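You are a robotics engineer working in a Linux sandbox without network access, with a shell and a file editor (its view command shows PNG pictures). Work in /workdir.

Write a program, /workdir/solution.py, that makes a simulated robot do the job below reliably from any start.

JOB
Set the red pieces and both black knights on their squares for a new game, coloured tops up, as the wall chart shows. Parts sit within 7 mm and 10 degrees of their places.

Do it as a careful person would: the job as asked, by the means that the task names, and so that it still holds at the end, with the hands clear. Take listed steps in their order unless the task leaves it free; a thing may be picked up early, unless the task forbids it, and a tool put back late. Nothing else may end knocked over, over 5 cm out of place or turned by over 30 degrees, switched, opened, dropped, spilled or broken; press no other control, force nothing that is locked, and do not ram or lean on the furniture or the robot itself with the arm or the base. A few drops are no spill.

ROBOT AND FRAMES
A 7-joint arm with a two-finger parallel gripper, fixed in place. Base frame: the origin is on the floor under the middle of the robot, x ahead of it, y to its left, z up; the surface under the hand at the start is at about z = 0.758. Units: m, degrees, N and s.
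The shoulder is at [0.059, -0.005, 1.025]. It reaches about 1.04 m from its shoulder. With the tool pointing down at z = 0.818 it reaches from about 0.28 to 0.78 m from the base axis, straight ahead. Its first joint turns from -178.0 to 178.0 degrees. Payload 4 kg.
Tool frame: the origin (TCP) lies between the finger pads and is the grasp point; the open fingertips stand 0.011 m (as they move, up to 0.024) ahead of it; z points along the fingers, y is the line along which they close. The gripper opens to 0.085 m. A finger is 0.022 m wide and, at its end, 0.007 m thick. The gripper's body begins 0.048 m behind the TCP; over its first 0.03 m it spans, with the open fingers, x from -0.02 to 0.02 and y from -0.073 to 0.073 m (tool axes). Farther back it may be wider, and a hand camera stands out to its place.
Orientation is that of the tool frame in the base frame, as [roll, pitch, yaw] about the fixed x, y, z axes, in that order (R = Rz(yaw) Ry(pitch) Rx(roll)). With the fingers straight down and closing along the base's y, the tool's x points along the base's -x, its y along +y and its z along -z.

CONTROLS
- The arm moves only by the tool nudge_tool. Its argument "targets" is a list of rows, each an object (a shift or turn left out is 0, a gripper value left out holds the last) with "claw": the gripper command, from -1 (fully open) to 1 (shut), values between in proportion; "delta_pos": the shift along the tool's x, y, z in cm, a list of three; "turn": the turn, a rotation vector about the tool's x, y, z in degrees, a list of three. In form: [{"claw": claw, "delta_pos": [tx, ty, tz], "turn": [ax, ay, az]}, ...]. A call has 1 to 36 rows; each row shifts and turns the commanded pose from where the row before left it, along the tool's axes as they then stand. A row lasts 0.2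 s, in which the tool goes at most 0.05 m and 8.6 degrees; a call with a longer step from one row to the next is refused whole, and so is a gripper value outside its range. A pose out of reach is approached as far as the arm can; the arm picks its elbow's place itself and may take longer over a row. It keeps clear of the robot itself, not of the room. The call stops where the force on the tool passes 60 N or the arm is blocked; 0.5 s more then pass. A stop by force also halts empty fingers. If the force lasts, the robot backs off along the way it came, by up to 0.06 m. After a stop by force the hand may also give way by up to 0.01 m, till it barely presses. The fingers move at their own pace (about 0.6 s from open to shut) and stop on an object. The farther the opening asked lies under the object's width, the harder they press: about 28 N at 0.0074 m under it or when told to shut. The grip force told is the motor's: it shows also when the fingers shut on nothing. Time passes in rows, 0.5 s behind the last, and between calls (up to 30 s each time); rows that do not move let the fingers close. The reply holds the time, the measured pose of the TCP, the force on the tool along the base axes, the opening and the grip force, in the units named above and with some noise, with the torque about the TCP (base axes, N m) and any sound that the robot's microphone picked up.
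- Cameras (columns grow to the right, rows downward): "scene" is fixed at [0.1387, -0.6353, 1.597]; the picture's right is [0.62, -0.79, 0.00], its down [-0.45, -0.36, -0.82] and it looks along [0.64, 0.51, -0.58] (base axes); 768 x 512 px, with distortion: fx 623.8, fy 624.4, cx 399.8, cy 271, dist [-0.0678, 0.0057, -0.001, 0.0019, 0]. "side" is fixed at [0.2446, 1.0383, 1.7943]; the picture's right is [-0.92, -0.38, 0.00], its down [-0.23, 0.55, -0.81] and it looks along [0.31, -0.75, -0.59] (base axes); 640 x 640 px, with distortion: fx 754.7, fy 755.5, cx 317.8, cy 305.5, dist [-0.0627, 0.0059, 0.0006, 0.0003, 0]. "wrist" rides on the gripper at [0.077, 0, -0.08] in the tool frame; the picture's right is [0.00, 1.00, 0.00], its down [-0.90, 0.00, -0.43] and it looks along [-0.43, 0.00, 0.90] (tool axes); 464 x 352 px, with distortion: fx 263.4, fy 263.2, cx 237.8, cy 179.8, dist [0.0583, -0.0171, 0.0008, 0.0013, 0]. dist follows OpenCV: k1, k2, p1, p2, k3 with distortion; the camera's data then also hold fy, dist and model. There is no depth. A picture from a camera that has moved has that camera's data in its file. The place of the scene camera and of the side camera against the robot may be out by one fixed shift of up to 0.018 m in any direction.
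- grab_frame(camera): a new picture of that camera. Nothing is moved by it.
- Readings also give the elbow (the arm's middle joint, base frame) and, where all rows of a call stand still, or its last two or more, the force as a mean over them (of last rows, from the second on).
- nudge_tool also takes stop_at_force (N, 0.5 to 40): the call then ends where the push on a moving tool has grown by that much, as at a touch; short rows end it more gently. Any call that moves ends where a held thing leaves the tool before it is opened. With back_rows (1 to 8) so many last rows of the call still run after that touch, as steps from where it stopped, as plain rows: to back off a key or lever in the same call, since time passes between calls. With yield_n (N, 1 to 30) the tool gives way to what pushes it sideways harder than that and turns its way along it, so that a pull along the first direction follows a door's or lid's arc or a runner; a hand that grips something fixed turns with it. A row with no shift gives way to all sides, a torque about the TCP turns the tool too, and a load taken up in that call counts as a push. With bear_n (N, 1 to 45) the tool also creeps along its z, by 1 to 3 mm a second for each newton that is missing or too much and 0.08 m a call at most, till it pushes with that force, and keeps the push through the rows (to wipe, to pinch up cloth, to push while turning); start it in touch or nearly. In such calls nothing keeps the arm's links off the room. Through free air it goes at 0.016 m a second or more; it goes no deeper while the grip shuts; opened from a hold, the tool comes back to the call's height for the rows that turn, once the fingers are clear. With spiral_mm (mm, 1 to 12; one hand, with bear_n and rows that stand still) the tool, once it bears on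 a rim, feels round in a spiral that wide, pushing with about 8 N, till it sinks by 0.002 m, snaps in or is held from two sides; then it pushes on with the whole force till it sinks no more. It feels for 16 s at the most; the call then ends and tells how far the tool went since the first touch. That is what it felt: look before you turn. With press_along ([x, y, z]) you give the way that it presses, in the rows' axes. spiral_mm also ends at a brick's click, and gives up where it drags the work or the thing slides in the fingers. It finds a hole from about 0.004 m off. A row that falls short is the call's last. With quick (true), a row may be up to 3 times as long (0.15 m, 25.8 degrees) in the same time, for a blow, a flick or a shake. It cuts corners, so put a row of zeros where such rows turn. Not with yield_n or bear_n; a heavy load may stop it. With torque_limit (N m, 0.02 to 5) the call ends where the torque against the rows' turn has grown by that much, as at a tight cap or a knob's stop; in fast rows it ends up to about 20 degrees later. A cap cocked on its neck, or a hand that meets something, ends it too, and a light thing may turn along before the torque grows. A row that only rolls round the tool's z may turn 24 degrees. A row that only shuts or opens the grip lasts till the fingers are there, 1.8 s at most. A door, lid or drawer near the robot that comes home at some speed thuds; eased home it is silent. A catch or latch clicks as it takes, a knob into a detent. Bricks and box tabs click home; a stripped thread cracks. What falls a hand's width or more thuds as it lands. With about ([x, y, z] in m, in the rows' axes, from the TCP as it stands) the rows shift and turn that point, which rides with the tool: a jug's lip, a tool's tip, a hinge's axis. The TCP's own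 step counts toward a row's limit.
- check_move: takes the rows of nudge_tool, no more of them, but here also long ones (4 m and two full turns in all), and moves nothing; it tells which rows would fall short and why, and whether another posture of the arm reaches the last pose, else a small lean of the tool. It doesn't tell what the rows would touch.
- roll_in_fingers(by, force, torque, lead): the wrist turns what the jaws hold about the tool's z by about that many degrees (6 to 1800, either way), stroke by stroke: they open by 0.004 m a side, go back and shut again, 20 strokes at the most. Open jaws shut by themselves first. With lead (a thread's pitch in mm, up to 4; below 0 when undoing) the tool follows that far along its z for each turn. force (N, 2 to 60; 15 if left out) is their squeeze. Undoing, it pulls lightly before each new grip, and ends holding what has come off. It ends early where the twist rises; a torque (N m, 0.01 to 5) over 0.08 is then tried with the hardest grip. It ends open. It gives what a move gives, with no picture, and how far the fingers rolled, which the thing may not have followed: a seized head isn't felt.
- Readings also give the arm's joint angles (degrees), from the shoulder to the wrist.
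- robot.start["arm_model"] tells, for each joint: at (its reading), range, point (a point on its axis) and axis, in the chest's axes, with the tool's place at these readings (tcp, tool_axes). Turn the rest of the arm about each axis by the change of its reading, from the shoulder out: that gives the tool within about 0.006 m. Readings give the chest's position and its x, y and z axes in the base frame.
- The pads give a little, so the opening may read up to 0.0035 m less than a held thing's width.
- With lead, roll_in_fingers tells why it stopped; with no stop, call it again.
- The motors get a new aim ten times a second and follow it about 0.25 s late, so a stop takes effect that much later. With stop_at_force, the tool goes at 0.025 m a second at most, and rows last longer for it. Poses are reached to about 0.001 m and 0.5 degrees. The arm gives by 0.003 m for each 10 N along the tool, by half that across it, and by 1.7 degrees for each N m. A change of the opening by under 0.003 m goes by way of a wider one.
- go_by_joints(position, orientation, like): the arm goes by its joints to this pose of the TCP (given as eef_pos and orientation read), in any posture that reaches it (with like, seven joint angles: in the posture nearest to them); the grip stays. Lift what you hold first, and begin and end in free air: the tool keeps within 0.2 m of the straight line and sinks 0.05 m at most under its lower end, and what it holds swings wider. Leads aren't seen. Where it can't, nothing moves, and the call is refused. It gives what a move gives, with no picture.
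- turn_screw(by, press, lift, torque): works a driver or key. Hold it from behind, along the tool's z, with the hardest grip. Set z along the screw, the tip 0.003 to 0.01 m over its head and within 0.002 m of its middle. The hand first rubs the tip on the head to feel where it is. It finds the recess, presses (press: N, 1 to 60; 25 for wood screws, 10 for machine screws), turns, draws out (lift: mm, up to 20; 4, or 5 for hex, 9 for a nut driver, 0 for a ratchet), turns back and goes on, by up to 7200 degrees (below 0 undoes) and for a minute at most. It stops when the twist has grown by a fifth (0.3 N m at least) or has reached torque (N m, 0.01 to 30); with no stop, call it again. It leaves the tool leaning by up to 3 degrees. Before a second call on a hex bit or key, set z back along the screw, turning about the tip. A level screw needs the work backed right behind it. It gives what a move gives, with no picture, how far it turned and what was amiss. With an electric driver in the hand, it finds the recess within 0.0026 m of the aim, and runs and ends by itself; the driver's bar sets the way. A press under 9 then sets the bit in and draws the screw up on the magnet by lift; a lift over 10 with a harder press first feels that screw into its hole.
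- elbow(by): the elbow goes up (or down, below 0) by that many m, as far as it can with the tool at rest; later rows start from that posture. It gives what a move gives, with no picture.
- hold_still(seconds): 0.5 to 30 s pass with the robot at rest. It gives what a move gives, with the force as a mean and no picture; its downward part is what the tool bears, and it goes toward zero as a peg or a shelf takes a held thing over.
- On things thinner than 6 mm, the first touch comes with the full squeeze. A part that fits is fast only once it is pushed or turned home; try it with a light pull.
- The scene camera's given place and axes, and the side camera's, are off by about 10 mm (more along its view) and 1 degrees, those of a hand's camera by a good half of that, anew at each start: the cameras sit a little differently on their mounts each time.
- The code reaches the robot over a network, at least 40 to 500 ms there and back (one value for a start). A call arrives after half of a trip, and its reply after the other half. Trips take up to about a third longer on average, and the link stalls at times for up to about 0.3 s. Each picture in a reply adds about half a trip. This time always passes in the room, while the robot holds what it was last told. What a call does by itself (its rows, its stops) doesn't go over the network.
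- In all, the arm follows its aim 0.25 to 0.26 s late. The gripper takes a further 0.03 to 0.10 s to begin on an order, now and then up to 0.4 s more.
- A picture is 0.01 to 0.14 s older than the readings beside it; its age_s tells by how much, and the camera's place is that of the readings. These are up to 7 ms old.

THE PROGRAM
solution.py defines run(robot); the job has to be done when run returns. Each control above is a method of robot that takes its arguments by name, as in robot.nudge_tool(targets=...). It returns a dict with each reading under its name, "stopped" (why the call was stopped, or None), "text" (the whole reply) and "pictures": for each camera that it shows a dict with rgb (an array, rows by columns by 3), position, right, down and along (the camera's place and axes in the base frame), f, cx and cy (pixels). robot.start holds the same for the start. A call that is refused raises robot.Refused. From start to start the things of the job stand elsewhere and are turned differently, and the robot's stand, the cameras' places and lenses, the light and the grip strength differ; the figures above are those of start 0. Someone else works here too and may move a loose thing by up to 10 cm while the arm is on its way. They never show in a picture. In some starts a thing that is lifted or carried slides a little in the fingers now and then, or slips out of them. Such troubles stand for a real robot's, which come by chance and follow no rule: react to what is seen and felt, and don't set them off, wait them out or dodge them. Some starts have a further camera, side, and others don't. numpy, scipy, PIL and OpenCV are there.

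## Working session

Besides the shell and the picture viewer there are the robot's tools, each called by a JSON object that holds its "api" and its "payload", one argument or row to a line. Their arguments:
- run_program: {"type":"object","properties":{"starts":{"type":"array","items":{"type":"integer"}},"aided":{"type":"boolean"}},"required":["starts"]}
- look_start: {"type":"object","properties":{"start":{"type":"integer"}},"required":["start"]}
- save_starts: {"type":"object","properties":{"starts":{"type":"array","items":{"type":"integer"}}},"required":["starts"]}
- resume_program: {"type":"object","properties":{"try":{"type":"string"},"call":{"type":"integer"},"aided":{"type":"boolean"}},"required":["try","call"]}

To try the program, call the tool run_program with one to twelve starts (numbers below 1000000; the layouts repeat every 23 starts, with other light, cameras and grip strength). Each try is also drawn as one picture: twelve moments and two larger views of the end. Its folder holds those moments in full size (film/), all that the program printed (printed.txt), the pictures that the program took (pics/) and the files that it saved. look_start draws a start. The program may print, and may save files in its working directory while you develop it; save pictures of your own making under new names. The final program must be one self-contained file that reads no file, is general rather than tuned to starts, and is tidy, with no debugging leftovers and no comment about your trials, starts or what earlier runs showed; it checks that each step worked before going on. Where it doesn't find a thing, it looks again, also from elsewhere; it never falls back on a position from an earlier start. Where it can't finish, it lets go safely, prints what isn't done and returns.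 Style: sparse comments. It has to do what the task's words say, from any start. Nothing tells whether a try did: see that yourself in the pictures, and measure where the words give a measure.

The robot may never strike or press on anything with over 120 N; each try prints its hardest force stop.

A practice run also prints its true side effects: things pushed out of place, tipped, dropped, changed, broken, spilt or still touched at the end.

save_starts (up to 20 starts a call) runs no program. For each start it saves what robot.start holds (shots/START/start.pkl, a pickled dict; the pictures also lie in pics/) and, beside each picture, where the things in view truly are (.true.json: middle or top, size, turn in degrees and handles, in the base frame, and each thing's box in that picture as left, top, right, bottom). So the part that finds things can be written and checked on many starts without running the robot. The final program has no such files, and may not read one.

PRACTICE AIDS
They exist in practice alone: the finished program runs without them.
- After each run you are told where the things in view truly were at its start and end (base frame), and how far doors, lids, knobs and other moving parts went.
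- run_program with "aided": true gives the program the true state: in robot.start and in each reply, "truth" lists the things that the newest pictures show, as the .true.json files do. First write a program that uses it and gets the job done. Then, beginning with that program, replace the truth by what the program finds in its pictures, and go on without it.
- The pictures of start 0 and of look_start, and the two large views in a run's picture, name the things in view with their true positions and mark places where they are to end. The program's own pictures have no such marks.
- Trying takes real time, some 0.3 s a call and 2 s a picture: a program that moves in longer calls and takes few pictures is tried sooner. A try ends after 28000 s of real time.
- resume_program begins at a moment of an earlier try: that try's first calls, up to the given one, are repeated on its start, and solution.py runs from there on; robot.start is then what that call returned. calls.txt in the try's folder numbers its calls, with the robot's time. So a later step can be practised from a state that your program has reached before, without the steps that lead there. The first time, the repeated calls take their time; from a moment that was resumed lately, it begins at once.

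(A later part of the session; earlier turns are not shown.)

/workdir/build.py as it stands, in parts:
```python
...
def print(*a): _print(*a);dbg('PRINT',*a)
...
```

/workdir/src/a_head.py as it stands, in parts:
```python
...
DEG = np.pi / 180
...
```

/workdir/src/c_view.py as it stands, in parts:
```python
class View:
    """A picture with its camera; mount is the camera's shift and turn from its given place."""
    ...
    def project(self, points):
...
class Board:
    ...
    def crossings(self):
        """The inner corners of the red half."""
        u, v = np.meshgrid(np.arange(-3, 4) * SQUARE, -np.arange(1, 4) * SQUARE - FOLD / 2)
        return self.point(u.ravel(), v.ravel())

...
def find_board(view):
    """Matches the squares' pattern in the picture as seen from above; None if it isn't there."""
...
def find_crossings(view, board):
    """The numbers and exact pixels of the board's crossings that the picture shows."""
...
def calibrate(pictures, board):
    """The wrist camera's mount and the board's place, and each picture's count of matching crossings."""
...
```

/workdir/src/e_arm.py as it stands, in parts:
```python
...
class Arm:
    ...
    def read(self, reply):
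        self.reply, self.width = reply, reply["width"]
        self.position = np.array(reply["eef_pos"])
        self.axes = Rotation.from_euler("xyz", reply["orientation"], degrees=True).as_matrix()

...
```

```bash
cd /workdir && grep -v "   rows" runs/007_start0/dbg.txt | cut -c1-260 | head -230
```

```text
   pic 0
   pic 1
   pic 2
   pic 3
   pic 4
   pic 5
   pic 6
   pic 7
calibration [  0.8   5.4 -18.1] [ 0.  -0.7 -0.2] [699.5 199.6 795.1] 0.0745991839607812 [21, 19, 20, 14, 20, 18, 19]
   pic 8
   pic 9
   pic 10
   pic 11
   pic 12
   pic 13
survey 32 [('pa', 798, 274, -0.8), ('pa', 772, 269, 0.1), ('pa', 681, 270, -0.7), ('pa', 654, 272, -0.6), ('pa', 627, 270, -1.3), ('ro', 795, 306, -1.8), ('kn', 619, 379, -3.0), ('kn', 566, 374, -3.0), ('bi', 735, 302, -1.6), ('bi', 659, 297, -1.9), ('qu', 712
== B1 45.7
   pic 14
  plan [619.1 379.6 776.1] score 5.8 depth 0.008 lean 30 yaw 10>-18 gaps 0.005 0.0025 goal [0. 0. 0.] 0
   pic 15
  hover shift [-3.  -1.2  0. ] 0.4 True
PRINT B1: the knight is no longer where it was
   pic 16
   pic 17
   pic 18
   pic 19
   pic 20
   pic 21
survey 32 [('pa', 797, 273, -1.6), ('pa', 772, 269, 0.4), ('pa', 681, 270, -1.9), ('pa', 654, 272, -2.0), ('pa', 627, 270, -4.0), ('ro', 795, 306, -3.5), ('kn', 619, 379, -6.0), ('kn', 565, 374, -7.0), ('bi', 735, 301, -3.4), ('bi', 658, 297, -5.0), ('qu', 711
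== B1 69.3
   pic 22
  plan [619.2 379.2 776.1] score 5.8 depth 0.008 lean 30 yaw 11>-18 gaps 0.005 0.0025 goal [0. 0. 0.] 0
   pic 23
  hover shift [-2.9 -0.7  0. ] -0.5 True
PRINT B1: the knight is no longer where it was
   pic 24
   pic 25
   pic 26
   pic 27
   pic 28
   pic 29
survey 32 [('pa', 797, 274, -2.5), ('pa', 772, 269, 0.5), ('pa', 681, 271, -3.2), ('pa', 654, 272, -3.4), ('pa', 627, 270, -6.6), ('ro', 794, 306, -5.3), ('kn', 619, 379, -9.0), ('kn', 565, 374, -11.0), ('bi', 735, 302, -5.3), ('bi', 658, 298, -8.2), ('qu', 71
== B1 91.8
   pic 30
  plan [619.1 379.3 776.1] score 5.8 depth 0.008 lean 30 yaw 10>-18 gaps 0.005 0.0025 goal [0. 0. 0.] 0
   pic 31
  hover shift [-3.3 -0.8  0. ] 0.3 True
PRINT B1: the knight is no longer where it was
   pic 32
   pic 33
   pic 34
   pic 35
   pic 36
   pic 37
survey 32 [('pa', 797, 273, -3.4), ('pa', 771, 269, 0.6), ('pa', 680, 270, -4.4), ('pa', 654, 272, -4.6), ('pa', 627, 270, -9.2), ('ro', 794, 306, -7.1), ('kn', 619, 379, -11.9), ('kn', 565, 374, -15.0), ('bi', 735, 301, -7.4), ('bi', 658, 297, -11.4), ('qu', 
== G1 114.3
   pic 38
  plan [619.5 379.4 776.1] score 4.2 depth 0.008 lean 5 yaw 46>18 gaps 0.005 0.003 goal [0. 0. 0.] 0
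   pic 39
  hover shift [3.2 3.4 0. ] -0.3 True
PRINT G1: the knight is no longer where it was
   pic 40
   pic 41
   pic 42
   pic 43
   pic 44
   pic 45
survey 32 [('pa', 797, 274, -4.0), ('pa', 772, 269, 1.0), ('pa', 681, 270, -5.8), ('pa', 654, 272, -5.7), ('pa', 627, 270, -11.0), ('ro', 794, 306, -8.9), ('kn', 619, 379, -15.9), ('kn', 565, 374, -18.0), ('bi', 735, 302, -9.3), ('bi', 658, 297, -14.5), ('qu',
== G1 138.0
   pic 46
  plan [618.9 379.  776.1] score 4.2 depth 0.008 lean 5 yaw 47>18 gaps 0.005 0.003 goal [0. 0. 0.] 0
   pic 47
  hover shift [3.7 3.6 0. ] -0.4 True
PRINT G1: the knight is no longer where it was
   pic 48
   pic 49
   pic 50
   pic 51
   pic 52
   pic 53
survey 32 [('pa', 797, 273, -4.7), ('pa', 772, 269, 1.5), ('pa', 681, 270, -7.1), ('pa', 654, 272, -6.7), ('pa', 627, 270, -12.8), ('ro', 794, 306, -10.8), ('kn', 619, 379, -19.9), ('kn', 565, 374, -21.0), ('bi', 735, 301, -11.4), ('bi', 658, 297, -17.9), ('qu
== G1 161.7
   pic 54
  plan [619.3 379.2 776.1] score 4.2 depth 0.008 lean 5 yaw 47>18 gaps 0.005 0.003 goal [0. 0. 0.] 0
   pic 55
  hover shift [3.3 3.4 0. ] -0.1 True
PRINT G1: the knight is no longer where it was
   pic 56
   pic 57
   pic 58
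   pic 59
   pic 60
   pic 61
survey 32 [('pa', 797, 273, -5.6), ('pa', 772, 269, 1.5), ('pa', 681, 270, -8.5), ('pa', 654, 271, -7.9), ('pa', 627, 270, -14.6), ('ro', 795, 306, -12.6), ('kn', 619, 379, -23.9), ('kn', 566, 374, -24.0), ('bi', 735, 301, -13.3), ('bi', 658, 297, -21.2), ('qu
== A8 187.1
   pic 62
  plan [697.5 -51.3 776.1] score 1.3 depth 0.017 lean 15 yaw 10>0 gaps 0.004 0.003 goal [0. 0. 0.] 0
   pic 63
  hover shift [1.8 0.3 0. ] 0.0 True
  gripped 0.0187 of 0.019 21.2
  expect top [4.4 0.  7.6]
   pic 64
  held top [11.  -1.3 -4.2] tilt 14 err 0.377 0.71 | upright [ 1.3 -0.3  9.3] 0.416 yaw 0.8
  touch dz -2.0
   pic 65
  held top [11.1 -1.2 -4.2] tilt 14 err 0.361 0.71 | upright [ 1.5 -0.2  9.3] 0.403 yaw 0.9
  down miss [0.9 0.4 0. ]
   pic 66
  after [ 1.  -0.5  0. ] -1.7 True
== A7 210.4
   pic 67
  plan [803.3 -34.9 776.1] score 4.2 depth 0.02 lean 35 yaw 12>-60 gaps 0.005 0.0025 goal [0. 0. 0.] 0
   pic 68
  hover shift [-4.3 -1.5  0. ] 0.2 True
PRINT A7: the pawn is no longer where it was
   pic 69
   pic 70
   pic 71
   pic 72
   pic 73
   pic 74
survey 32 [('pa', 797, 274, -6.5), ('pa', 772, 269, 1.7), ('pa', 681, 270, -9.4), ('pa', 654, 272, -8.6), ('pa', 627, 270, -16.1), ('ro', 795, 306, -14.3), ('kn', 619, 379, -26.9), ('kn', 566, 374, -27.0), ('bi', 735, 302, -14.9), ('bi', 658, 297, -23.7), ('qu
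== A7 232.8
   pic 75
  plan [803.5 -35.  776.1] score 4.3 depth 0.02 lean 35 yaw -11>-60 gaps 0.005 0.0025 goal [0. 0. 0.] 0
   pic 76
  hover shift [-4.9  0.6  0. ] 2.2 True
PRINT A7: the pawn is no longer where it was
   pic 77
   pic 78
   pic 79
   pic 80
   pic 81
   pic 82
survey 32 [('pa', 797, 273, -7.3), ('pa', 772, 269, 1.7), ('pa', 681, 270, -9.9), ('pa', 654, 272, -9.2), ('pa', 627, 270, -17.4), ('ro', 794, 306, -16.1), ('kn', 619, 379, -29.9), ('kn', 565, 374, -30.0), ('bi', 735, 301, -16.8), ('bi', 658, 297, -26.3), ('qu
== A7 255.4
   pic 83
  plan [803.4 -35.1 776.1] score 4.2 depth 0.02 lean 35 yaw 7>-60 gaps 0.005 0.0025 goal [0. 0. 0.] 0
   pic 84
  hover shift [-4.9 -1.   0. ] -7.1 True
PRINT A7: the pawn is no longer where it was
   pic 85
   pic 86
   pic 87
   pic 88
   pic 89
   pic 90
survey 32 [('pa', 797, 273, -8.0), ('pa', 772, 269, 2.0), ('pa', 681, 270, -10.5), ('pa', 654, 272, -9.7), ('pa', 627, 270, -18.6), ('ro', 795, 306, -17.9), ('kn', 619, 379, -33.0), ('kn', 566, 374, -33.0), ('bi', 735, 301, -18.5), ('bi', 659, 297, -28.2), ('q
== B8 278.2
   pic 91
  plan [641.7 -77.6 776.1] score 0.8 depth 0.02 lean 10 yaw -22>-18 gaps 0.005 0.003 goal [0. 0. 0.] 0
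   pic 92
  hover shift [ 3.5 -1.3  0. ] 0.3 True
PRINT B8: the knight is no longer where it was
   pic 93
   pic 94
   pic 95
   pic 96
   pic 97
   pic 98
survey 32 [('pa', 797, 273, -8.8), ('pa', 772, 269, 2.3), ('pa', 681, 270, -11.2), ('pa', 654, 272, -10.2), ('pa', 627, 270, -19.7), ('ro', 795, 305, -19.7), ('kn', 619, 379, -36.0), ('kn', 566, 374, -36.0), ('bi', 735, 301, -20.3), ('bi', 659, 297, -30.2), ('
== B8 301.6
   pic 99
  plan [642.  -77.7 776.1] score 0.8 depth 0.02 lean 10 yaw -22>-18 gaps 0.005 0.003 goal [0. 0. 0.] 0
   pic 100
  hover shift [ 3.2 -1.3  0. ] 0.1 True
PRINT B8: the knight is no longer where it was
   pic 101
   pic 102
   pic 103
   pic 104
   pic 105
   pic 106
survey 32 [('pa', 797, 273, -9.5), ('pa', 772, 269, 2.6), ('pa', 681, 270, -11.8), ('pa', 654, 272, -10.7), ('pa', 627, 270, -21.0), ('ro', 795, 306, -21.5), ('kn', 619, 379, -39.0), ('kn', 565, 374, -39.0), ('bi', 735, 301, -22.1), ('bi', 658, 297, -32.1), ('
== B8 323.8
   pic 107
  plan [641.9 -77.7 776.1] score 0.9 depth 0.02 lean 20 yaw 14>18 gaps 0.005 0.003 goal [0. 0. 0.] 0
   pic 108
  hover shift [ 0.3 -0.   0. ] -0.2 True
  gripped 0.014 of 0.0197 9.0
PRINT B8: the fingers didn't close on the knight
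   pic 109
   pic 110
   pic 111
   pic 112
   pic 113
   pic 114
survey 32 [('pa', 797, 273, -10.4), ('pa', 772, 269, 2.7), ('pa', 680, 270, -12.5), ('pa', 654, 271, -11.4), ('pa', 627, 270, -22.6), ('ro', 794, 306, -23.3), ('kn', 619, 379, -42.0), ('kn', 565, 374, -42.0), ('bi', 735, 301, -23.9), ('bi', 658, 297, -34.4), (
== B7 353.2
   pic 115
  plan [803.4 -35.2 776.1] score 0.2 depth 0.02 lean 15 yaw 4>0 gaps 0.005 0.003 goal [0. 0. 0.] 0
   pic 116
  hover shift [ 1.8 -0.   0. ] -0.4 True
  gripped 0.0182 of 0.0184 23.2
  expect top [5.2 0.  4.7]
   pic 117
  held top [1.6 0.6 9.9] tilt -36 err 0.425 0.68 | upright [3.3 0.6 6.9] 0.442 yaw -3.3
  touch dz -2.7
   pic 118
  held top [ 1.   0.8 10.2] tilt -34 err 0.461 0.66 | upright [3.1 0.7 6.7] 0.489 yaw 6.4
  down miss [0.  0.2 0. ]
   pic 119
  after [0.1 0.3 0. ] -0.1 True
== C8 380.4
   pic 120
  plan [ 829.2 -134.7  776.1] score 0.3 depth 0.02 lean 20 yaw -34>0 gaps 0.005 0.003 goal [0. 0. 0.] 0
   pic 121
  hover shift [-0.4 -0.4  0. ] 0.7 True
  gripped 0.0183 of 0.0184 19.7
  expect top [ 6.8 -0.   5.2]
   pic 122
  held top [4.5 0.8 9.5] tilt -16 err 0.409 0.79 | upright [6.8 1.  5.9] 0.462 yaw 1.9
  touch dz -0.5
   pic 123
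  held top [4.2 0.7 9. ] tilt -16 err 0.396 0.76 | upright [6.1 0.8 6. ] 0.468 yaw -0.8
  down miss [-0.2  0.2  0. ]
   pic 124
  after [-0.  1.  0.] -0.8 True
== C7 406.6
   pic 125
  plan [796.5  13.6 776.1] score 2.7 depth 0.02 lean 15 yaw -4>-45 gaps 0.005 0.0025 goal [0. 0. 0.] 0
   pic 126
  hover shift [ 1.9 -0.4  0. ] 3.9 True
  gripped 0.0186 of 0.0184 22.6
  expect top [11.4 -0.   4.7]
   pic 127
  held top [ 5.8  0.1 16.9] tilt 16 err 0.626 0.56 | upright [ 0.7  0.4 24.3] 0.702 yaw -6.7
PRINT C7: the pawn didn't touch down
   pic 128
   pic 129
```

```bash
cd /workdir && python3 - <<'E'
import json,glob,pickle
import numpy as np
for s in range(23):
    f=sorted(glob.glob(f'shots/{s}/pics/*scene.true.json'))
    t=json.load(open(f[0]))
    if s==0: print(str(t)[:600])
    st=pickle.load(open(f'shots/{s}/start.pkl','rb'))
    L=t if isinstance(t,list) else t.get('things',t)
    print(s,[ (x.get('middle') or x.get('top'))[2] for x in L][:4], st['eef_pos'], st['chest position'], list(st['pictures']))
E
cat t2.py | head -60; cat probe_base.py | head -50
```

```text
{'time_s': 0.0, 'things': [{'name': 'chess pawn', 'centre': [0.775, -0.13, 0.773], 'size': [0.018, 0.018, 0.03], 'yaw': -83.0, 'tilt': 0, 'foot_top_z': [0.758, 0.787], 'box': [395, 374, 405, 393]}, {'name': 'chess pawn', 'centre': [0.584, 0.022, 0.773], 'size': [0.018, 0.018, 0.03], 'yaw': -74.0, 'tilt': 0, 'foot_top_z': [0.758, 0.787], 'box': [258, 395, 272, 414]}, {'name': 'chess pawn', 'centre': [0.797, 0.014, 0.773], 'size': [0.018, 0.018, 0.03], 'yaw': 114.0, 'tilt': 0, 'foot_top_z': [0.758, 0.787], 'box': [345, 335, 355, 352]}, {'name': 'chess pawn', 'centre': [0.55, -0.018, 0.773], 'siz
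import pickle,glob,time,collections,sys
exec(''.join(open(f).read() for f in sorted(glob.glob('src/[abc]_*.py'))))
np.set_printoptions(precision=2,suppress=True,linewidth=170)
for f in sorted(glob.glob('runs/005*/log.pkl')):
    L=pickle.load(open(f,'rb'));pics=[r['pictures']['wrist'] for _,r in L]
    b=find_board(View(pics[0]))
    for ks in ([0,1,2,3,4],[0,1,2,3,4,5,7,8]):
        m,b2,n=calibrate([pics[k] for k in ks],b)
        print(f[5:16],'mount',m[:3]*1000,m[3:]/DEG,'board',b2.origin*1000,round(b2.yaw/DEG,2),n)
    s=''
    for k in ks:
        v=View(pics[k],m);nn,px=find_crossings(v,b2)
        if len(nn): e=v.project(b2.crossings()[nn])-px;s+=f' {e.mean(0)}{e.std(0).max():.2f}/{pics[k]["age_s"]}'
    print('   ',s)
ims=[]
for i in (0,12,8):
    v=View(pickle.load(open(f'shots/{i}/start.pkl','rb'))['pictures']['scene'])
    Y,Z=np.meshgrid(np.arange(0.35,-0.35,-0.0008),np.arange(1.4,0.9,-0.0008))
    ims.append(v.colours(v.project(np.stack([Y*0+1.13,Y,Z],-1)))[:,:,::-1])
cv2.imwrite('v/a.png',np.hstack(ims[:2]))
import numpy as np,pickle,time
from scipy.spatial.transform import Rotation as Rot
def tool(yaw,tilt):
    return Rot.from_euler('z',yaw,degrees=True).as_matrix()@Rot.from_euler('y',-tilt,degrees=True).as_matrix()@np.diag([1.,-1,-1])
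def eul(R): return Rot.from_matrix(R).as_euler('xyz',degrees=True).tolist()
def run(robot):
    log=[]
    st={'r':robot.start}
    def sync():
        r=st['r'];st['c']=(np.array(r['eef_pos']),Rot.from_euler('xyz',r['orientation'],degrees=True).as_matrix())
    def move(p,R,claw=None,step=0.045,**kw):
        p0,R0=st['c'];p=np.array(p);rv=Rot.from_matrix(R0.T@R).as_rotvec(degrees=True)
        n=int(max(np.linalg.norm(p-p0)/step,np.linalg.norm(rv)/8))+1
        rows=[]
        for i in range(n):
            Ri=R0@Rot.from_rotvec(rv*i/n,degrees=True).as_matrix()
            row={'delta_pos':(Ri.T@(p-p0)/n*100).tolist(),'turn':(rv/n).tolist()}
            if claw is not None: row['claw']=claw
            rows.append(row)
        r=st['r']=robot.nudge_tool(targets=rows+[{}]*(0 if kw else 2),**kw);st['c']=(p,R)
        if r['stopped']: sync()
        return r
    def look(c='wrist'):
        r=robot.grab_frame(camera=c);log.append((st['r'],r))
    def joints(p,R,like=None):
        st['r']=robot.go_by_joints(position=p,orientation=eul(R),**({'like':like} if like else {}));sync()Traceback (most recent call last):
  File "<stdin>", line 9, in <module>
TypeError: 'NoneType' object is not subscriptable
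```

```bash
cd /workdir && grep -v "   rows" runs/007_start0/dbg.txt | cut -c1-200 | grep -v "^   pic\|^survey" | sed -n 95,220p; grep "   rows" runs/007_start0/dbg.txt | head -20 | cut -c1-220
```

```text
PRINT D7: the pawn is no longer where it was
== D7 495.3
  plan [ 774.2 -129.9  776.1] score 0.1 depth 0.02 lean 10 yaw -11>15 gaps 0.005 0.003 goal [0. 0. 0.] 0
  hover shift [ 3.4 -1.1  0. ] -4.2 True
PRINT D7: the pawn is no longer where it was
== D8 520.0
  plan [643.7  -5.9 776.1] score 0.4 depth 0.02 lean 15 yaw 20>30 gaps 0.005 0.003 goal [0. 0. 0.] 0
  hover shift [1.7 0.4 0. ] -0.0 True
  gripped 0.018 of 0.0184 24.0
  expect top [ 7.2 -0.   4.7]
  held top [6.4 1.  8. ] tilt -40 err 0.553 0.62 | upright [5.5 1.1 8.5] 0.562 yaw 27.7
  touch dz -3.1
  held top [ 22.6   0.5 -17.4] tilt 28 err 0.534 0.46 | upright [4.6 0.4 9.2] 0.635 yaw -21.9
  down miss [1.3 2.2 0. ]
  touch dz -0.1
  held top [ 18.4   0.5 -11. ] tilt 22 err 0.517 0.54 | upright [4.7 0.3 9.4] 0.621 yaw -23.4
  down miss [-0.1 -0.1  0. ]
  after [-0.3  0.5  0. ] 2.6 True
== E7 550.6
  plan [ 773.9 -130.   776.1] score 0.1 depth 0.02 lean 10 yaw -9>15 gaps 0.005 0.003 goal [0. 0. 0.] 0
  hover shift [ 3.6 -0.6  0. ] -7.5 True
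PRINT E7: the pawn is no longer where it was
== E7 575.5
  plan [ 774.  -130.1  776.1] score 0.2 depth 0.02 lean 10 yaw -9>0 gaps 0.005 0.003 goal [0. 0. 0.] 0
  hover shift [ 3.5 -0.9  0. ] -2.6 True
PRINT E7: the pawn is no longer where it was
== E7 600.5
  plan [ 774.1 -129.9  776.1] score 0.2 depth 0.02 lean 10 yaw -15>0 gaps 0.005 0.003 goal [0. 0. 0.] 0
  hover shift [ 3.6 -1.1  0. ] -1.0 True
PRINT E7: the pawn is no longer where it was
== E8 625.0
  plan [693.1 -95.7 776.1] score 0.4 depth 0.02 lean 10 yaw 9>0 gaps 0.005 0.003 goal [0. 0. 0.] 0
  hover shift [ 3.8 -0.1  0. ] -0.5 True
PRINT E8: the king is no longer where it was
== E8 647.1
  plan [693.1 -95.9 776.1] score 0.4 depth 0.02 lean 10 yaw 8>0 gaps 0.005 0.003 goal [0. 0. 0.] 0
  hover shift [3.9 0.2 0. ] 0.5 True
PRINT E8: the king is no longer where it was
== E8 669.5
  plan [693.2 -95.7 776.1] score 0.4 depth 0.02 lean 10 yaw 8>0 gaps 0.005 0.003 goal [0. 0. 0.] 0
  hover shift [3.7 0.  0. ] 1.4 True
PRINT E8: the king is no longer where it was
== F8 693.0
  plan [ 636.2 -143.2  776.1] score 0.3 depth 0.02 lean 10 yaw -46>0 gaps 0.005 0.003 goal [0. 0. 0.] 0
  hover shift [ 2.6 -2.3  0. ] -0.3 True
PRINT F8: the bishop is no longer where it was
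== F8 716.0
  plan [ 636.6 -143.3  776.1] score 0.3 depth 0.02 lean 10 yaw -46>0 gaps 0.005 0.003 goal [0. 0. 0.] 0
  hover shift [ 2.3 -2.4  0. ] 0.2 True
PRINT F8: the bishop is no longer where it was
== F8 739.4
  plan [ 636.5 -143.2  776.1] score 0.3 depth 0.02 lean 10 yaw -46>0 gaps 0.005 0.003 goal [0. 0. 0.] 0
  hover shift [ 2.5 -2.4  0. ] -0.2 True
PRINT F8: the bishop is no longer where it was
== F7 761.8
  plan [ 774.1 -130.   776.1] score 0.1 depth 0.02 lean 10 yaw -14>15 gaps 0.005 0.003 goal [0. 0. 0.] 0
  hover shift [ 3.3 -1.   0. ] 7.3 True
PRINT F7: the pawn is no longer where it was
== F7 787.6
  plan [ 773.9 -130.1  776.1] score 0.1 depth 0.02 lean 10 yaw -7>15 gaps 0.005 0.003 goal [0. 0. 0.] 0
  hover shift [ 3.7 -0.4  0. ] -5.3 True
PRINT F7: the pawn is no longer where it was
== F7 813.3
  plan [ 774.  -130.   776.1] score 0.1 depth 0.02 lean 10 yaw -10>15 gaps 0.005 0.003 goal [0. 0. 0.] 0
  hover shift [ 3.6 -1.   0. ] -6.1 True
PRINT F7: the pawn is no longer where it was
== G8 837.9
  plan [641.7 -73.7 776.1] score 0.7 depth 0.02 lean 10 yaw 19>18 gaps 0.005 0.003 goal [0. 0. 0.] 0
  hover shift [3.6 1.2 0. ] 0.0 True
PRINT G8: the knight is no longer where it was
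== G8 861.2
  plan [642.1 -73.4 776.1] score 0.6 depth 0.02 lean 10 yaw 18>18 gaps 0.005 0.003 goal [0. 0. 0.] 0
  hover shift [2.9 0.8 0. ] 0.4 True
PRINT G8: the knight is no longer where it was
== G8 884.1
  plan [641.8 -73.3 776.1] score 0.7 depth 0.02 lean 10 yaw 19>18 gaps 0.005 0.003 goal [0. 0. 0.] 0
  hover shift [3.3 0.8 0. ] -0.1 True
PRINT G8: the knight is no longer where it was
== G7 907.3
  plan [ 774.1 -130.   776.1] score 0.1 depth 0.02 lean 10 yaw -16>15 gaps 0.005 0.003 goal [0. 0. 0.] 0
  hover shift [ 3.3 -1.4  0. ] 4.3 True
PRINT G7: the pawn is no longer where it was
== G7 933.0
  plan [ 774.2 -130.   776.1] score 0.1 depth 0.02 lean 10 yaw -5>15 gaps 0.005 0.003 goal [0. 0. 0.] 0
  hover shift [ 3.5 -0.6  0. ] 4.5 True
PRINT G7: the pawn is no longer where it was
== G7 957.6
  plan [ 773.9 -130.   776.1] score 0.1 depth 0.02 lean 10 yaw -12>15 gaps 0.005 0.003 goal [0. 0. 0.] 0
  hover shift [ 3.7 -0.7  0. ] 1.8 True
PRINT G7: the pawn is no longer where it was
== H8 981.7
  plan [ 593.5 -111.2  776.1] score 0.4 depth 0.02 lean 10 yaw -3>0 gaps 0.005 0.003 goal [0. 0. 0.] 0
  hover shift [ 3.5 -0.6  0. ] 0.3 True
PRINT H8: the rook is no longer where it was
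== H8 1003.6
  plan [ 593.4 -111.2  776.1] score 0.4 depth 0.02 lean 10 yaw -3>0 gaps 0.005 0.003 goal [0. 0. 0.] 0
  hover shift [ 3.7 -0.4  0. ] -0.2 True
PRINT H8: the rook is no longer where it was
== H8 1025.2
  plan [ 593.2 -111.3  776.1] score 0.4 depth 0.02 lean 10 yaw -3>0 gaps 0.005 0.003 goal [0. 0. 0.] 0
  hover shift [ 3.7 -0.3  0. ] 0.3 True
PRINT H8: the rook is no longer where it was
== H7 1046.9
  plan [ 773.6 -130.   776.1] score 0.1 depth 0.02 lean 10 yaw -18>15 gaps 0.005 0.003 goal [0. 0. 0.] 0
  hover shift [ 3.7 -1.5  0. ] 7.5 True
PRINT H7: the pawn is no longer where it was
== H7 1072.8
  plan [ 773.9 -130.1  776.1] score 0.1 depth 0.02 lean 10 yaw -5>15 gaps 0.005 0.003 goal [0. 0. 0.] 0
  hover shift [ 3.8 -0.4  0. ] -0.0 True
PRINT H7: the pawn is no longer where it was
== H7 1097.0
  plan [ 774.1 -130.   776.1] score 0.1 depth 0.02 lean 10 yaw -16>15 gaps 0.005 0.003 goal [0. 0. 0.] 0
  hover shift [ 3.7 -1.2  0. ] 1.0 True
PRINT H7: the pawn is no longer where it was
PRINT open: ['B1', 'G1', 'A7', 'B8', 'D7', 'E7', 'E8', 'F8', 'F7', 'G8', 'G7', 'H8', 'H7']
   rows 8 miss [ 2.5  0.7 -0.8] [ 0.3 -0.2  0.2] w 0.0853 j [13.4, 31.1, -5.8, 81.7, 3.8, 47.6, -2.8]  
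   rows 5 miss [-1.5  0.3  2.4] [ 0.   0.  -0.1] w 0.0853 j [18.2, 35.3, 2.9, 83.2, 5.5, 42.4, -19.4]  
   rows 6 miss [-1.4 -0.9 -1.3] [ 0.   0.  -0.1] w 0.0853 j [2.4, 32.9, -1.0, 90.7, 2.6, 36.5, -4.8]  
   rows 13 miss [ 0.1  0.1 -1.6] [-0.3 -0.   0. ] w 0.0853 j [-14.8, 54.6, -33.4, 68.1, 9.7, 55.2, 65.5]  
   rows 13 miss [-0.1 -0.7 -0.5] [ 0.1 -0.2 -0.1] w 0.0853 j [25.2, 36.0, 10.3, 101.3, -0.6, 24.1, -17.3]  
   rows 12 miss [-0.7  0.1 -0.7] [-0.2  0.1  0.2] w 0.0853 j [37.1, 62.6, 38.0, 48.0, -13.6, 75.0, -84.2]  
   rows 12 miss [0.8 0.4 0.5] [ 0.   0.2 -0. ] w 0.0853 j [20.5, 47.5, 11.4, 72.3, -5.5, 41.2, -10.6]  
   rows 6 miss [-1.1  0.2 -1. ] [ 0.   0.2 -0. ] w 0.0853 j [36.6, 41.4, 16.0, 77.6, -2.5, 43.9, -24.6]  
   rows 7 miss [ 1.3 -0.2 -0. ] [-0.  -0.1  0.1] w 0.0853 j [31.4, 53.7, 3.0, 41.7, -2.9, 64.7, 1.2]  
   rows 6 miss [ 0.1 -2.2  1.2] [ 0.1 -0.2 -0.1] w 0.0853 j [37.2, 33.5, 0.4, 81.2, -0.7, 45.6, 0.9]  
   rows 8 miss [-0.2 -1.7  1.3] [0.2 0.1 0.1] w 0.0853 j [23.4, 22.7, 6.4, 99.6, -5.0, 37.7, 4.7]  
   rows 6 miss [ 0.4 -0.5 -1.4] [ 0.2 -0.3 -0.2] w 0.0853 j [18.8, 41.1, 7.1, 67.4, -6.5, 52.2, 4.5]  
   rows 9 miss [-1.4  1.6 -1.1] [ 0.2  0.2 -0.1] w 0.0853 j [0.4, 37.5, 11.0, 74.7, -9.9, 48.5, 7.0]  
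   rows 7 miss [0.2 0.3 0.1] [ 0.  -0.1  0.1] w 0.0853 j [3.4, 16.2, 13.8, 110.2, -7.9, 34.4, 7.3]  
   rows 13 miss [ 2.9 -0.9  1.1] [-0.2 -0.3  0.1] w 0.0505 j [33.8, 35.9, -0.2, 86.7, 0.5, 37.7, -0.3]  
   rows 8 miss [-2.3  2.  -1.8] [0.1 0.  0. ] w 0.0306 j [54.2, 45.0, 21.2, 87.6, 1.3, 23.4, -33.2]  
   rows 3 miss [-0.1 -0.7  0.7] [0.1 0.  0. ] w 0.0302 j [53.7, 44.7, 21.0, 87.5, 1.3, 23.5, -32.8]  
   rows 5 miss [ 0.4 -0.1  0.4] [0.1 0.  0. ] w 0.0305 j [53.7, 43.1, 21.1, 86.4, 1.6, 26.2, -32.3]  
   rows 6 miss [ 0.7 -1.5 -0.2] [-0.1 -0.   0. ] w 0.0851 j [31.6, 53.4, 3.5, 42.5, -3.3, 64.2, 1.5]  
   rows 6 miss [-1.5  1.5  0.4] [-0.1 -0.   0.1] w 0.0851 j [38.2, 33.5, 1.2, 81.3, -0.8, 45.2, 0.4]  
```

```bash
cd /workdir && python3 - <<'E'
import json,glob,pickle
import numpy as np
for s in range(23):
    f=sorted(glob.glob(f'shots/{s}/pics/*scene.true.json'))
    t=json.load(open(f[0]))
    st=pickle.load(open(f'shots/{s}/start.pkl','rb'))
    L=t['things']
    print(s,sorted(set(x['foot_top_z'][0] for x in L)), st['eef_pos'], st['chest position'], list(st['pictures']))
E
python3 t2.py
```

```text
0 [0.758] [0.4916, 0.1298, 1.0495] [0.0001, -0.0, 1.0248] ['scene', 'wrist', 'side']
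1 [0.758] [0.426, 0.1731, 1.0856] [-0.0001, -0.0001, 1.0246] ['scene', 'wrist', 'side']
2 [0.758] [0.2054, 0.3151, 1.0977] [-0.0, 0.0001, 1.0248] ['scene', 'wrist', 'side']
3 [0.758] [0.4599, 0.0016, 1.1003] [0.0002, -0.0001, 1.0246] ['scene', 'wrist', 'side']
4 [0.758] [0.4435, 0.1214, 1.1122] [-0.0, -0.0002, 1.0249] ['scene', 'wrist', 'side']
5 [0.758] [0.4359, 0.1465, 1.0523] [0.0001, -0.0001, 1.0248] ['scene', 'wrist', 'side']
6 [0.758] [0.3072, 0.3423, 1.0038] [0.0, 0.0001, 1.0249] ['scene', 'wrist', 'side']
7 [0.758] [0.5299, -0.1205, 1.0095] [0.0002, -0.0002, 1.0248] ['scene', 'wrist', 'side']
8 [0.758] [0.4454, 0.1145, 1.0688] [0.0, 0.0001, 1.0248] ['scene', 'wrist', 'side']
9 [0.758] [0.4563, 0.0558, 1.0637] [-0.0002, 0.0, 1.0248] ['scene', 'wrist', 'side']
10 [0.758] [0.4575, -0.2932, 1.0444] [-0.0001, 0.0, 1.0248] ['scene', 'wrist', 'side']
11 [0.758] [0.4071, -0.3243, 1.1026] [0.0003, 0.0003, 1.0248] ['scene', 'wrist', 'side']
12 [0.758] [0.3178, 0.3323, 1.0413] [0.0, 0.0001, 1.0248] ['scene', 'wrist', 'side']
13 [0.758] [0.3994, -0.2279, 1.1131] [0.0, 0.0001, 1.0247] ['scene', 'wrist', 'side']
14 [0.758] [0.333, -0.3172, 1.1014] [0.0, 0.0001, 1.0247] ['scene', 'wrist', 'side']
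15 [0.758] [0.4193, -0.156, 1.0953] [0.0001, -0.0002, 1.025] ['scene', 'wrist', 'side']
16 [0.758] [0.5434, -0.0096, 1.0147] [0.0001, 0.0001, 1.0248] ['scene', 'wrist', 'side']
17 [0.758] [0.4336, -0.1532, 1.102] [-0.0001, 0.0001, 1.0247] ['scene', 'wrist', 'side']
18 [0.758] [0.4597, -0.0051, 1.025] [0.0, 0.0001, 1.0247] ['scene', 'wrist', 'side']
19 [0.758] [0.4596, -0.0016, 1.0865] [-0.0001, 0.0001, 1.025] ['scene', 'wrist', 'side']
20 [0.758] [0.3843, -0.2527, 1.1128] [0.0002, -0.0001, 1.0248] ['scene', 'wrist', 'side']
21 [0.758] [0.4544, -0.0659, 1.0604] [-0.0, -0.0001, 1.0249] ['scene', 'wrist', 'side']
22 [0.758] [0.4274, 0.0246, 1.0852] [0.0001, -0.0001, 1.0247] ['scene', 'wrist', 'side']
005_start18 mount [-2.91  1.09 -9.71] [ 0.33  0.64 -0.12] board [699.77 200.63 777.16] 0.18 [21, 20, 21, 21, 21]
005_start18 mount [ -3.     1.12 -10.03] [ 0.33  0.65 -0.01] board [699.87 200.63 777.08] 0.07 [21, 20, 21, 21, 21, 20, 12, 20]
     [-0.11 -0.11]0.14/0.014 [0.01 0.08]0.20/0.031 [-0.02 -0.07]0.13/0.035 [0.11 0.01]0.23/0.019 [-0.08  0.01]0.15/0.013 [-0.16  0.03]0.10/0.042 [0.48 0.25]0.07/0.033 [ 0.02 -0.09]0.13/0.021
005_start2/ mount [-4.01  2.47  2.78] [ 0.37 -0.09  0.1 ] board [699.88 299.14 777.01] -0.09 [21, 20, 18, 21, 21]
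005_start2/ mount [-3.67  2.28  2.95] [ 0.32 -0.19  0.05] board [699.84 299.13 776.99] -0.06 [21, 20, 18, 21, 21, 16, 8, 18]
     [ 0.23 -0.02]0.12/0.025 [-0.17  0.02]0.08/0.027 [ 0.05 -0.96]2.24/0.047 [-0.01  0.14]0.09/0.043 [ 0.21 -0.13]0.10/0.042 [-0.01  0.07]0.12/0.03 [0.49 0.1 ]0.59/0.039 [-0.78  0.34]1.24/0.041
005_start21 mount [ 3.18 -4.21  2.66] [ 0.3   0.77 -0.24] board [700.7  199.86 777.03] -0.14 [21, 21, 21, 21, 21]
005_start21 mount [ 3.86 -4.51  2.76] [ 0.22  0.58 -0.35] board [700.62 199.83 776.94] -0.05 [21, 21, 21, 21, 21, 14, 11, 20]
     [ 0.41 -0.  ]0.17/0.04 [ 0.03 -0.07]0.15/0.047 [-0.15  0.  ]0.11/0.029 [-0.03 -0.04]0.07/0.05 [ 0.09 -0.07]0.10/0.038 [-0.16  0.16]0.08/0.022 [0.05 0.05]0.08/0.047 [-0.14 -0.18]1.24/0.038
005_start22 mount [-2.81  5.48 -6.86] [-0.21 -0.05 -0.04] board [699.69 200.49 777.7 ] -0.25 [21, 20, 18, 21, 21]
005_start22 mount [-2.79  4.88 -6.4 ] [-0.34 -0.03 -0.3 ] board [699.45 200.51 777.31] 0.01 [21, 20, 18, 21, 21, 20, 9, 19]
     [0.07 0.1 ]0.13/0.041 [0.21 0.4 ]1.19/0.026 [ 0.04 -0.84]1.97/0.043 [0.11 0.08]0.07/0.02 [-0.21 -0.03]0.15/0.043 [ 0.06 -0.06]0.14/0.023 [-0.19  0.06]0.07/0.031 [ 0.05 -0.17]0.19/0.016
005_start37 mount [-0.95 -6.03  0.85] [ 0.15 -1.71  1.38] board [700.73 150.55 776.59] -1.33 [21, 20, 21, 21, 21]
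005_start37 mount [-1.73 -8.67  2.13] [-0.52 -1.45  0.18] board [699.98 150.6  775.34] -0.11 [21, 20, 20, 21, 19, 16, 0, 10]
     [-0.38  0.29]0.24/0.121 [-0.3  -0.06]1.12/0.096 [ 0.27 -0.32]0.34/0.094 [0.03 0.07]0.24/0.098 [ 0.05 -0.51]0.30/0.122 [0.02 0.25]0.68/0.112 [2.65 0.14]0.36/0.11 [ 0.26 -0.07]2.38/0.111
005_start9/ mount [-2.8  -3.8   5.54] [-0.09  0.04  0.11] board [700.75 199.71 776.69] -0.05 [21, 21, 18, 21, 21]
005_start9/ mount [-2.17 -4.36  5.58] [-0.25 -0.13 -0.  ] board [700.7  199.68 776.53] 0.03 [21, 21, 18, 21, 21, 21, 5, 13]
     [ 0.29 -0.14]0.16/0.035 [ 0.08 -0.01]0.13/0.029 [-0.11 -0.45]1.46/0.042 [ 0.04 -0.05]0.12/0.036 [ 0.04 -0.07]0.16/0.016 [-0.17  0.14]0.15/0.02 [0.56 0.31]0.09/0.042 [ 0.35 -0.03]2.51/0.024[ WARN:0@22.779] global loadsave.cpp:1063 imwrite_ Unsupported depth image for selected encoder is fallbacked to CV_8U.
```

```bash
cd /workdir && cat > t3.py <<'E'
import pickle,glob,time,collections,sys
exec(''.join(open(f).read() for f in sorted(glob.glob('src/[abc]_*.py'))))
np.set_printoptions(precision=2,suppress=True,linewidth=170)
L=pickle.load(open('runs/007_start0/log.pkl','rb'))
pics=[p[0] for p in L['pics']]
b=find_board(View(pics[0]));print(b.origin,b.yaw)
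m,b2,n=calibrate(pics[1:8],b)
print('mount',m[:3]*1000,m[3:]/DEG,'board',b2.origin*1000,round(b2.yaw/DEG,2),n)
for k in range(1,8):
    v=View(pics[k],m);nn,px=find_crossings(v,b2)
    e=v.project(b2.crossings()[nn])-px
    r=L['pics'][k][1]
    R=Rotation.from_euler('xyz',r['orientation'],degrees=True).as_matrix()
    print(k,e.mean(0),e.std(0),pics[k]['age_s'],np.array(pics[k]['along']),(np.array(pics[k]['position'])-r['eef_pos'])@R*1000)
# with other pictures
ks=list(range(1,14))+[66,119,124]
m,b2,n=calibrate([pics[k] for k in ks],b)
print('mount',m[:3]*1000,m[3:]/DEG,'board',b2.origin*1000,round(b2.yaw/DEG,2),n)
E
python3 t3.py
```

```text
[0.7  0.2  0.78] 0.0
mount [  0.79   5.41 -18.11] [ 0.03 -0.66 -0.21] board [699.52 199.57 795.12] 0.07 [21, 19, 20, 14, 20, 18, 19]
1 [-0.16 -0.17] [0.11 0.1 ] 0.021 [-0.1  0.  -1. ] [ 76.44   0.68 -79.34]
2 [ 0.12 -0.08] [1.75 1.74] 0.039 [-0.1  0.  -1. ] [ 77.07   0.58 -79.01]
3 [-0.16  0.31] [0.7  1.47] 0.031 [-0.02 -0.09 -1.  ] [ 76.1    0.13 -79.46]
4 [ 0.17 -0.14] [0.1  0.06] 0.023 [-0.1   0.   -0.99] [ 76.63   0.44 -79.12]
5 [-0.58  0.02] [2.67 0.14] 0.038 [-0.03  0.09 -1.  ] [ 77.1    0.21 -78.7 ]
6 [-0.06 -0.03] [0.11 0.1 ] 0.023 [-0.09  0.   -1.  ] [ 76.52   0.4  -78.82]
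7 [0.12 0.1 ] [0.14 0.1 ] 0.018 [-0.09  0.   -1.  ] [ 76.47   0.3  -78.95]
mount [ 0.44  3.69 -0.41] [ 0.03 -0.59 -0.09] board [699.63 199.64 777.31] -0.03 [21, 19, 20, 15, 20, 18, 19, 3, 3, 18, 21, 16, 9, 5, 8, 11]
```

```bash
cd /workdir && cat > show.py <<'E'
import pickle,sys,cv2,numpy as np
L=pickle.load(open(sys.argv[1]+'/log.pkl','rb'))
crop='crop' in sys.argv
ks=[int(a) for a in sys.argv[2:] if a!='crop']
ims=[]
for k in ks:
    im=L['pics'][k][0]['rgb'][:,:,::-1].copy()
    if crop: im=cv2.resize(im[150:350,140:340],None,fx=2,fy=2,interpolation=cv2.INTER_CUBIC)
    cv2.putText(im,str(k),(5,18),0,0.6,(255,255,255),2);ims.append(im)
n=4 if crop else 3
while len(ims)%n and len(ims)>n: ims.append(ims[0]*0)
cv2.imwrite('v/a.png',np.vstack([np.hstack(ims[i:i+n]) for i in range(0,len(ims),n)]))
E
python3 show.py runs/007_start0 crop 63 64 65 117 122 126 127 128; grep -n "pic 12[5678]" -A4 runs/007_start0/dbg.txt | cut -c1-200
```

```text
381:   pic 125
382-  plan [796.5  13.6 776.1] score 2.7 depth 0.02 lean 15 yaw -4>-45 gaps 0.005 0.0025 goal [0. 0. 0.] 0
383-   rows 4 miss [ 1.7 -0.2 -0.4] [ 0. -0. -0.] w 0.0285 j [5.6, 56.8, 10.1, 54.3, -8.8, 54.5, -0.6]  
384:   pic 126
385-  hover shift [ 1.9 -0.4  0. ] 3.9 True
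386-   rows 10 miss [-1.7  0.9 -0.3] [ 0.   0.1 -0. ] w 0.0285 j [5.6, 59.1, 9.7, 56.6, -9.1, 49.8, -0.5]  
387-   rows 3 miss [-0.1  0.8 -0.3] [ 0.   0.1 -0. ] w 0.0285 j [5.5, 59.3, 9.7, 56.2, -9.1, 50.1, -0.5]  
388-   rows 4 miss [-0.   0.8  0. ] [ 0.   0.1 -0. ] w 0.0186 j [5.6, 59.3, 9.7, 56.2, -9.1, 50.0, -0.5]  
--
392:   pic 127
393-  held top [ 5.8  0.1 16.9] tilt 16 err 0.626 0.56 | upright [ 0.7  0.4 24.3] 0.702 yaw -6.7
394-   rows 4 miss [ 0.5  0.2 -0.1] [-0.  -0.3  0.1] w 0.0186 j [26.2, 56.3, 25.7, 50.3, -9.4, 68.1, -54.9]  
395-   rows 19 miss [ 0.1  1.5 -1.5] [-0.   0.2  0.1] w 0.0186 j [26.9, 58.8, 25.4, 54.1, -9.5, 62.1, -55.7]  
396-PRINT C7: the pawn didn't touch down
397:   pic 128
398-   rows 6 miss [ 0.4  0.6 -1.1] [-0.   0.2  0.1] w 0.0186 j [26.6, 56.8, 25.6, 51.7, -9.0, 66.2, -55.4]  
399-   rows 15 miss [ 0.1  1.1 -0.5] [ 0.1 -0.2  0. ] w 0.0847 j [32.2, 53.7, 5.0, 41.8, -4.9, 64.8, 2.1]  
400-   pic 129
401-   rows 6 miss [-0.8  2.7 -3.2] [ 0.2 -0.1  0.2] w 0.0847 j [38.9, 33.9, 2.5, 81.3, -2.4, 45.0, 1.7]  
```

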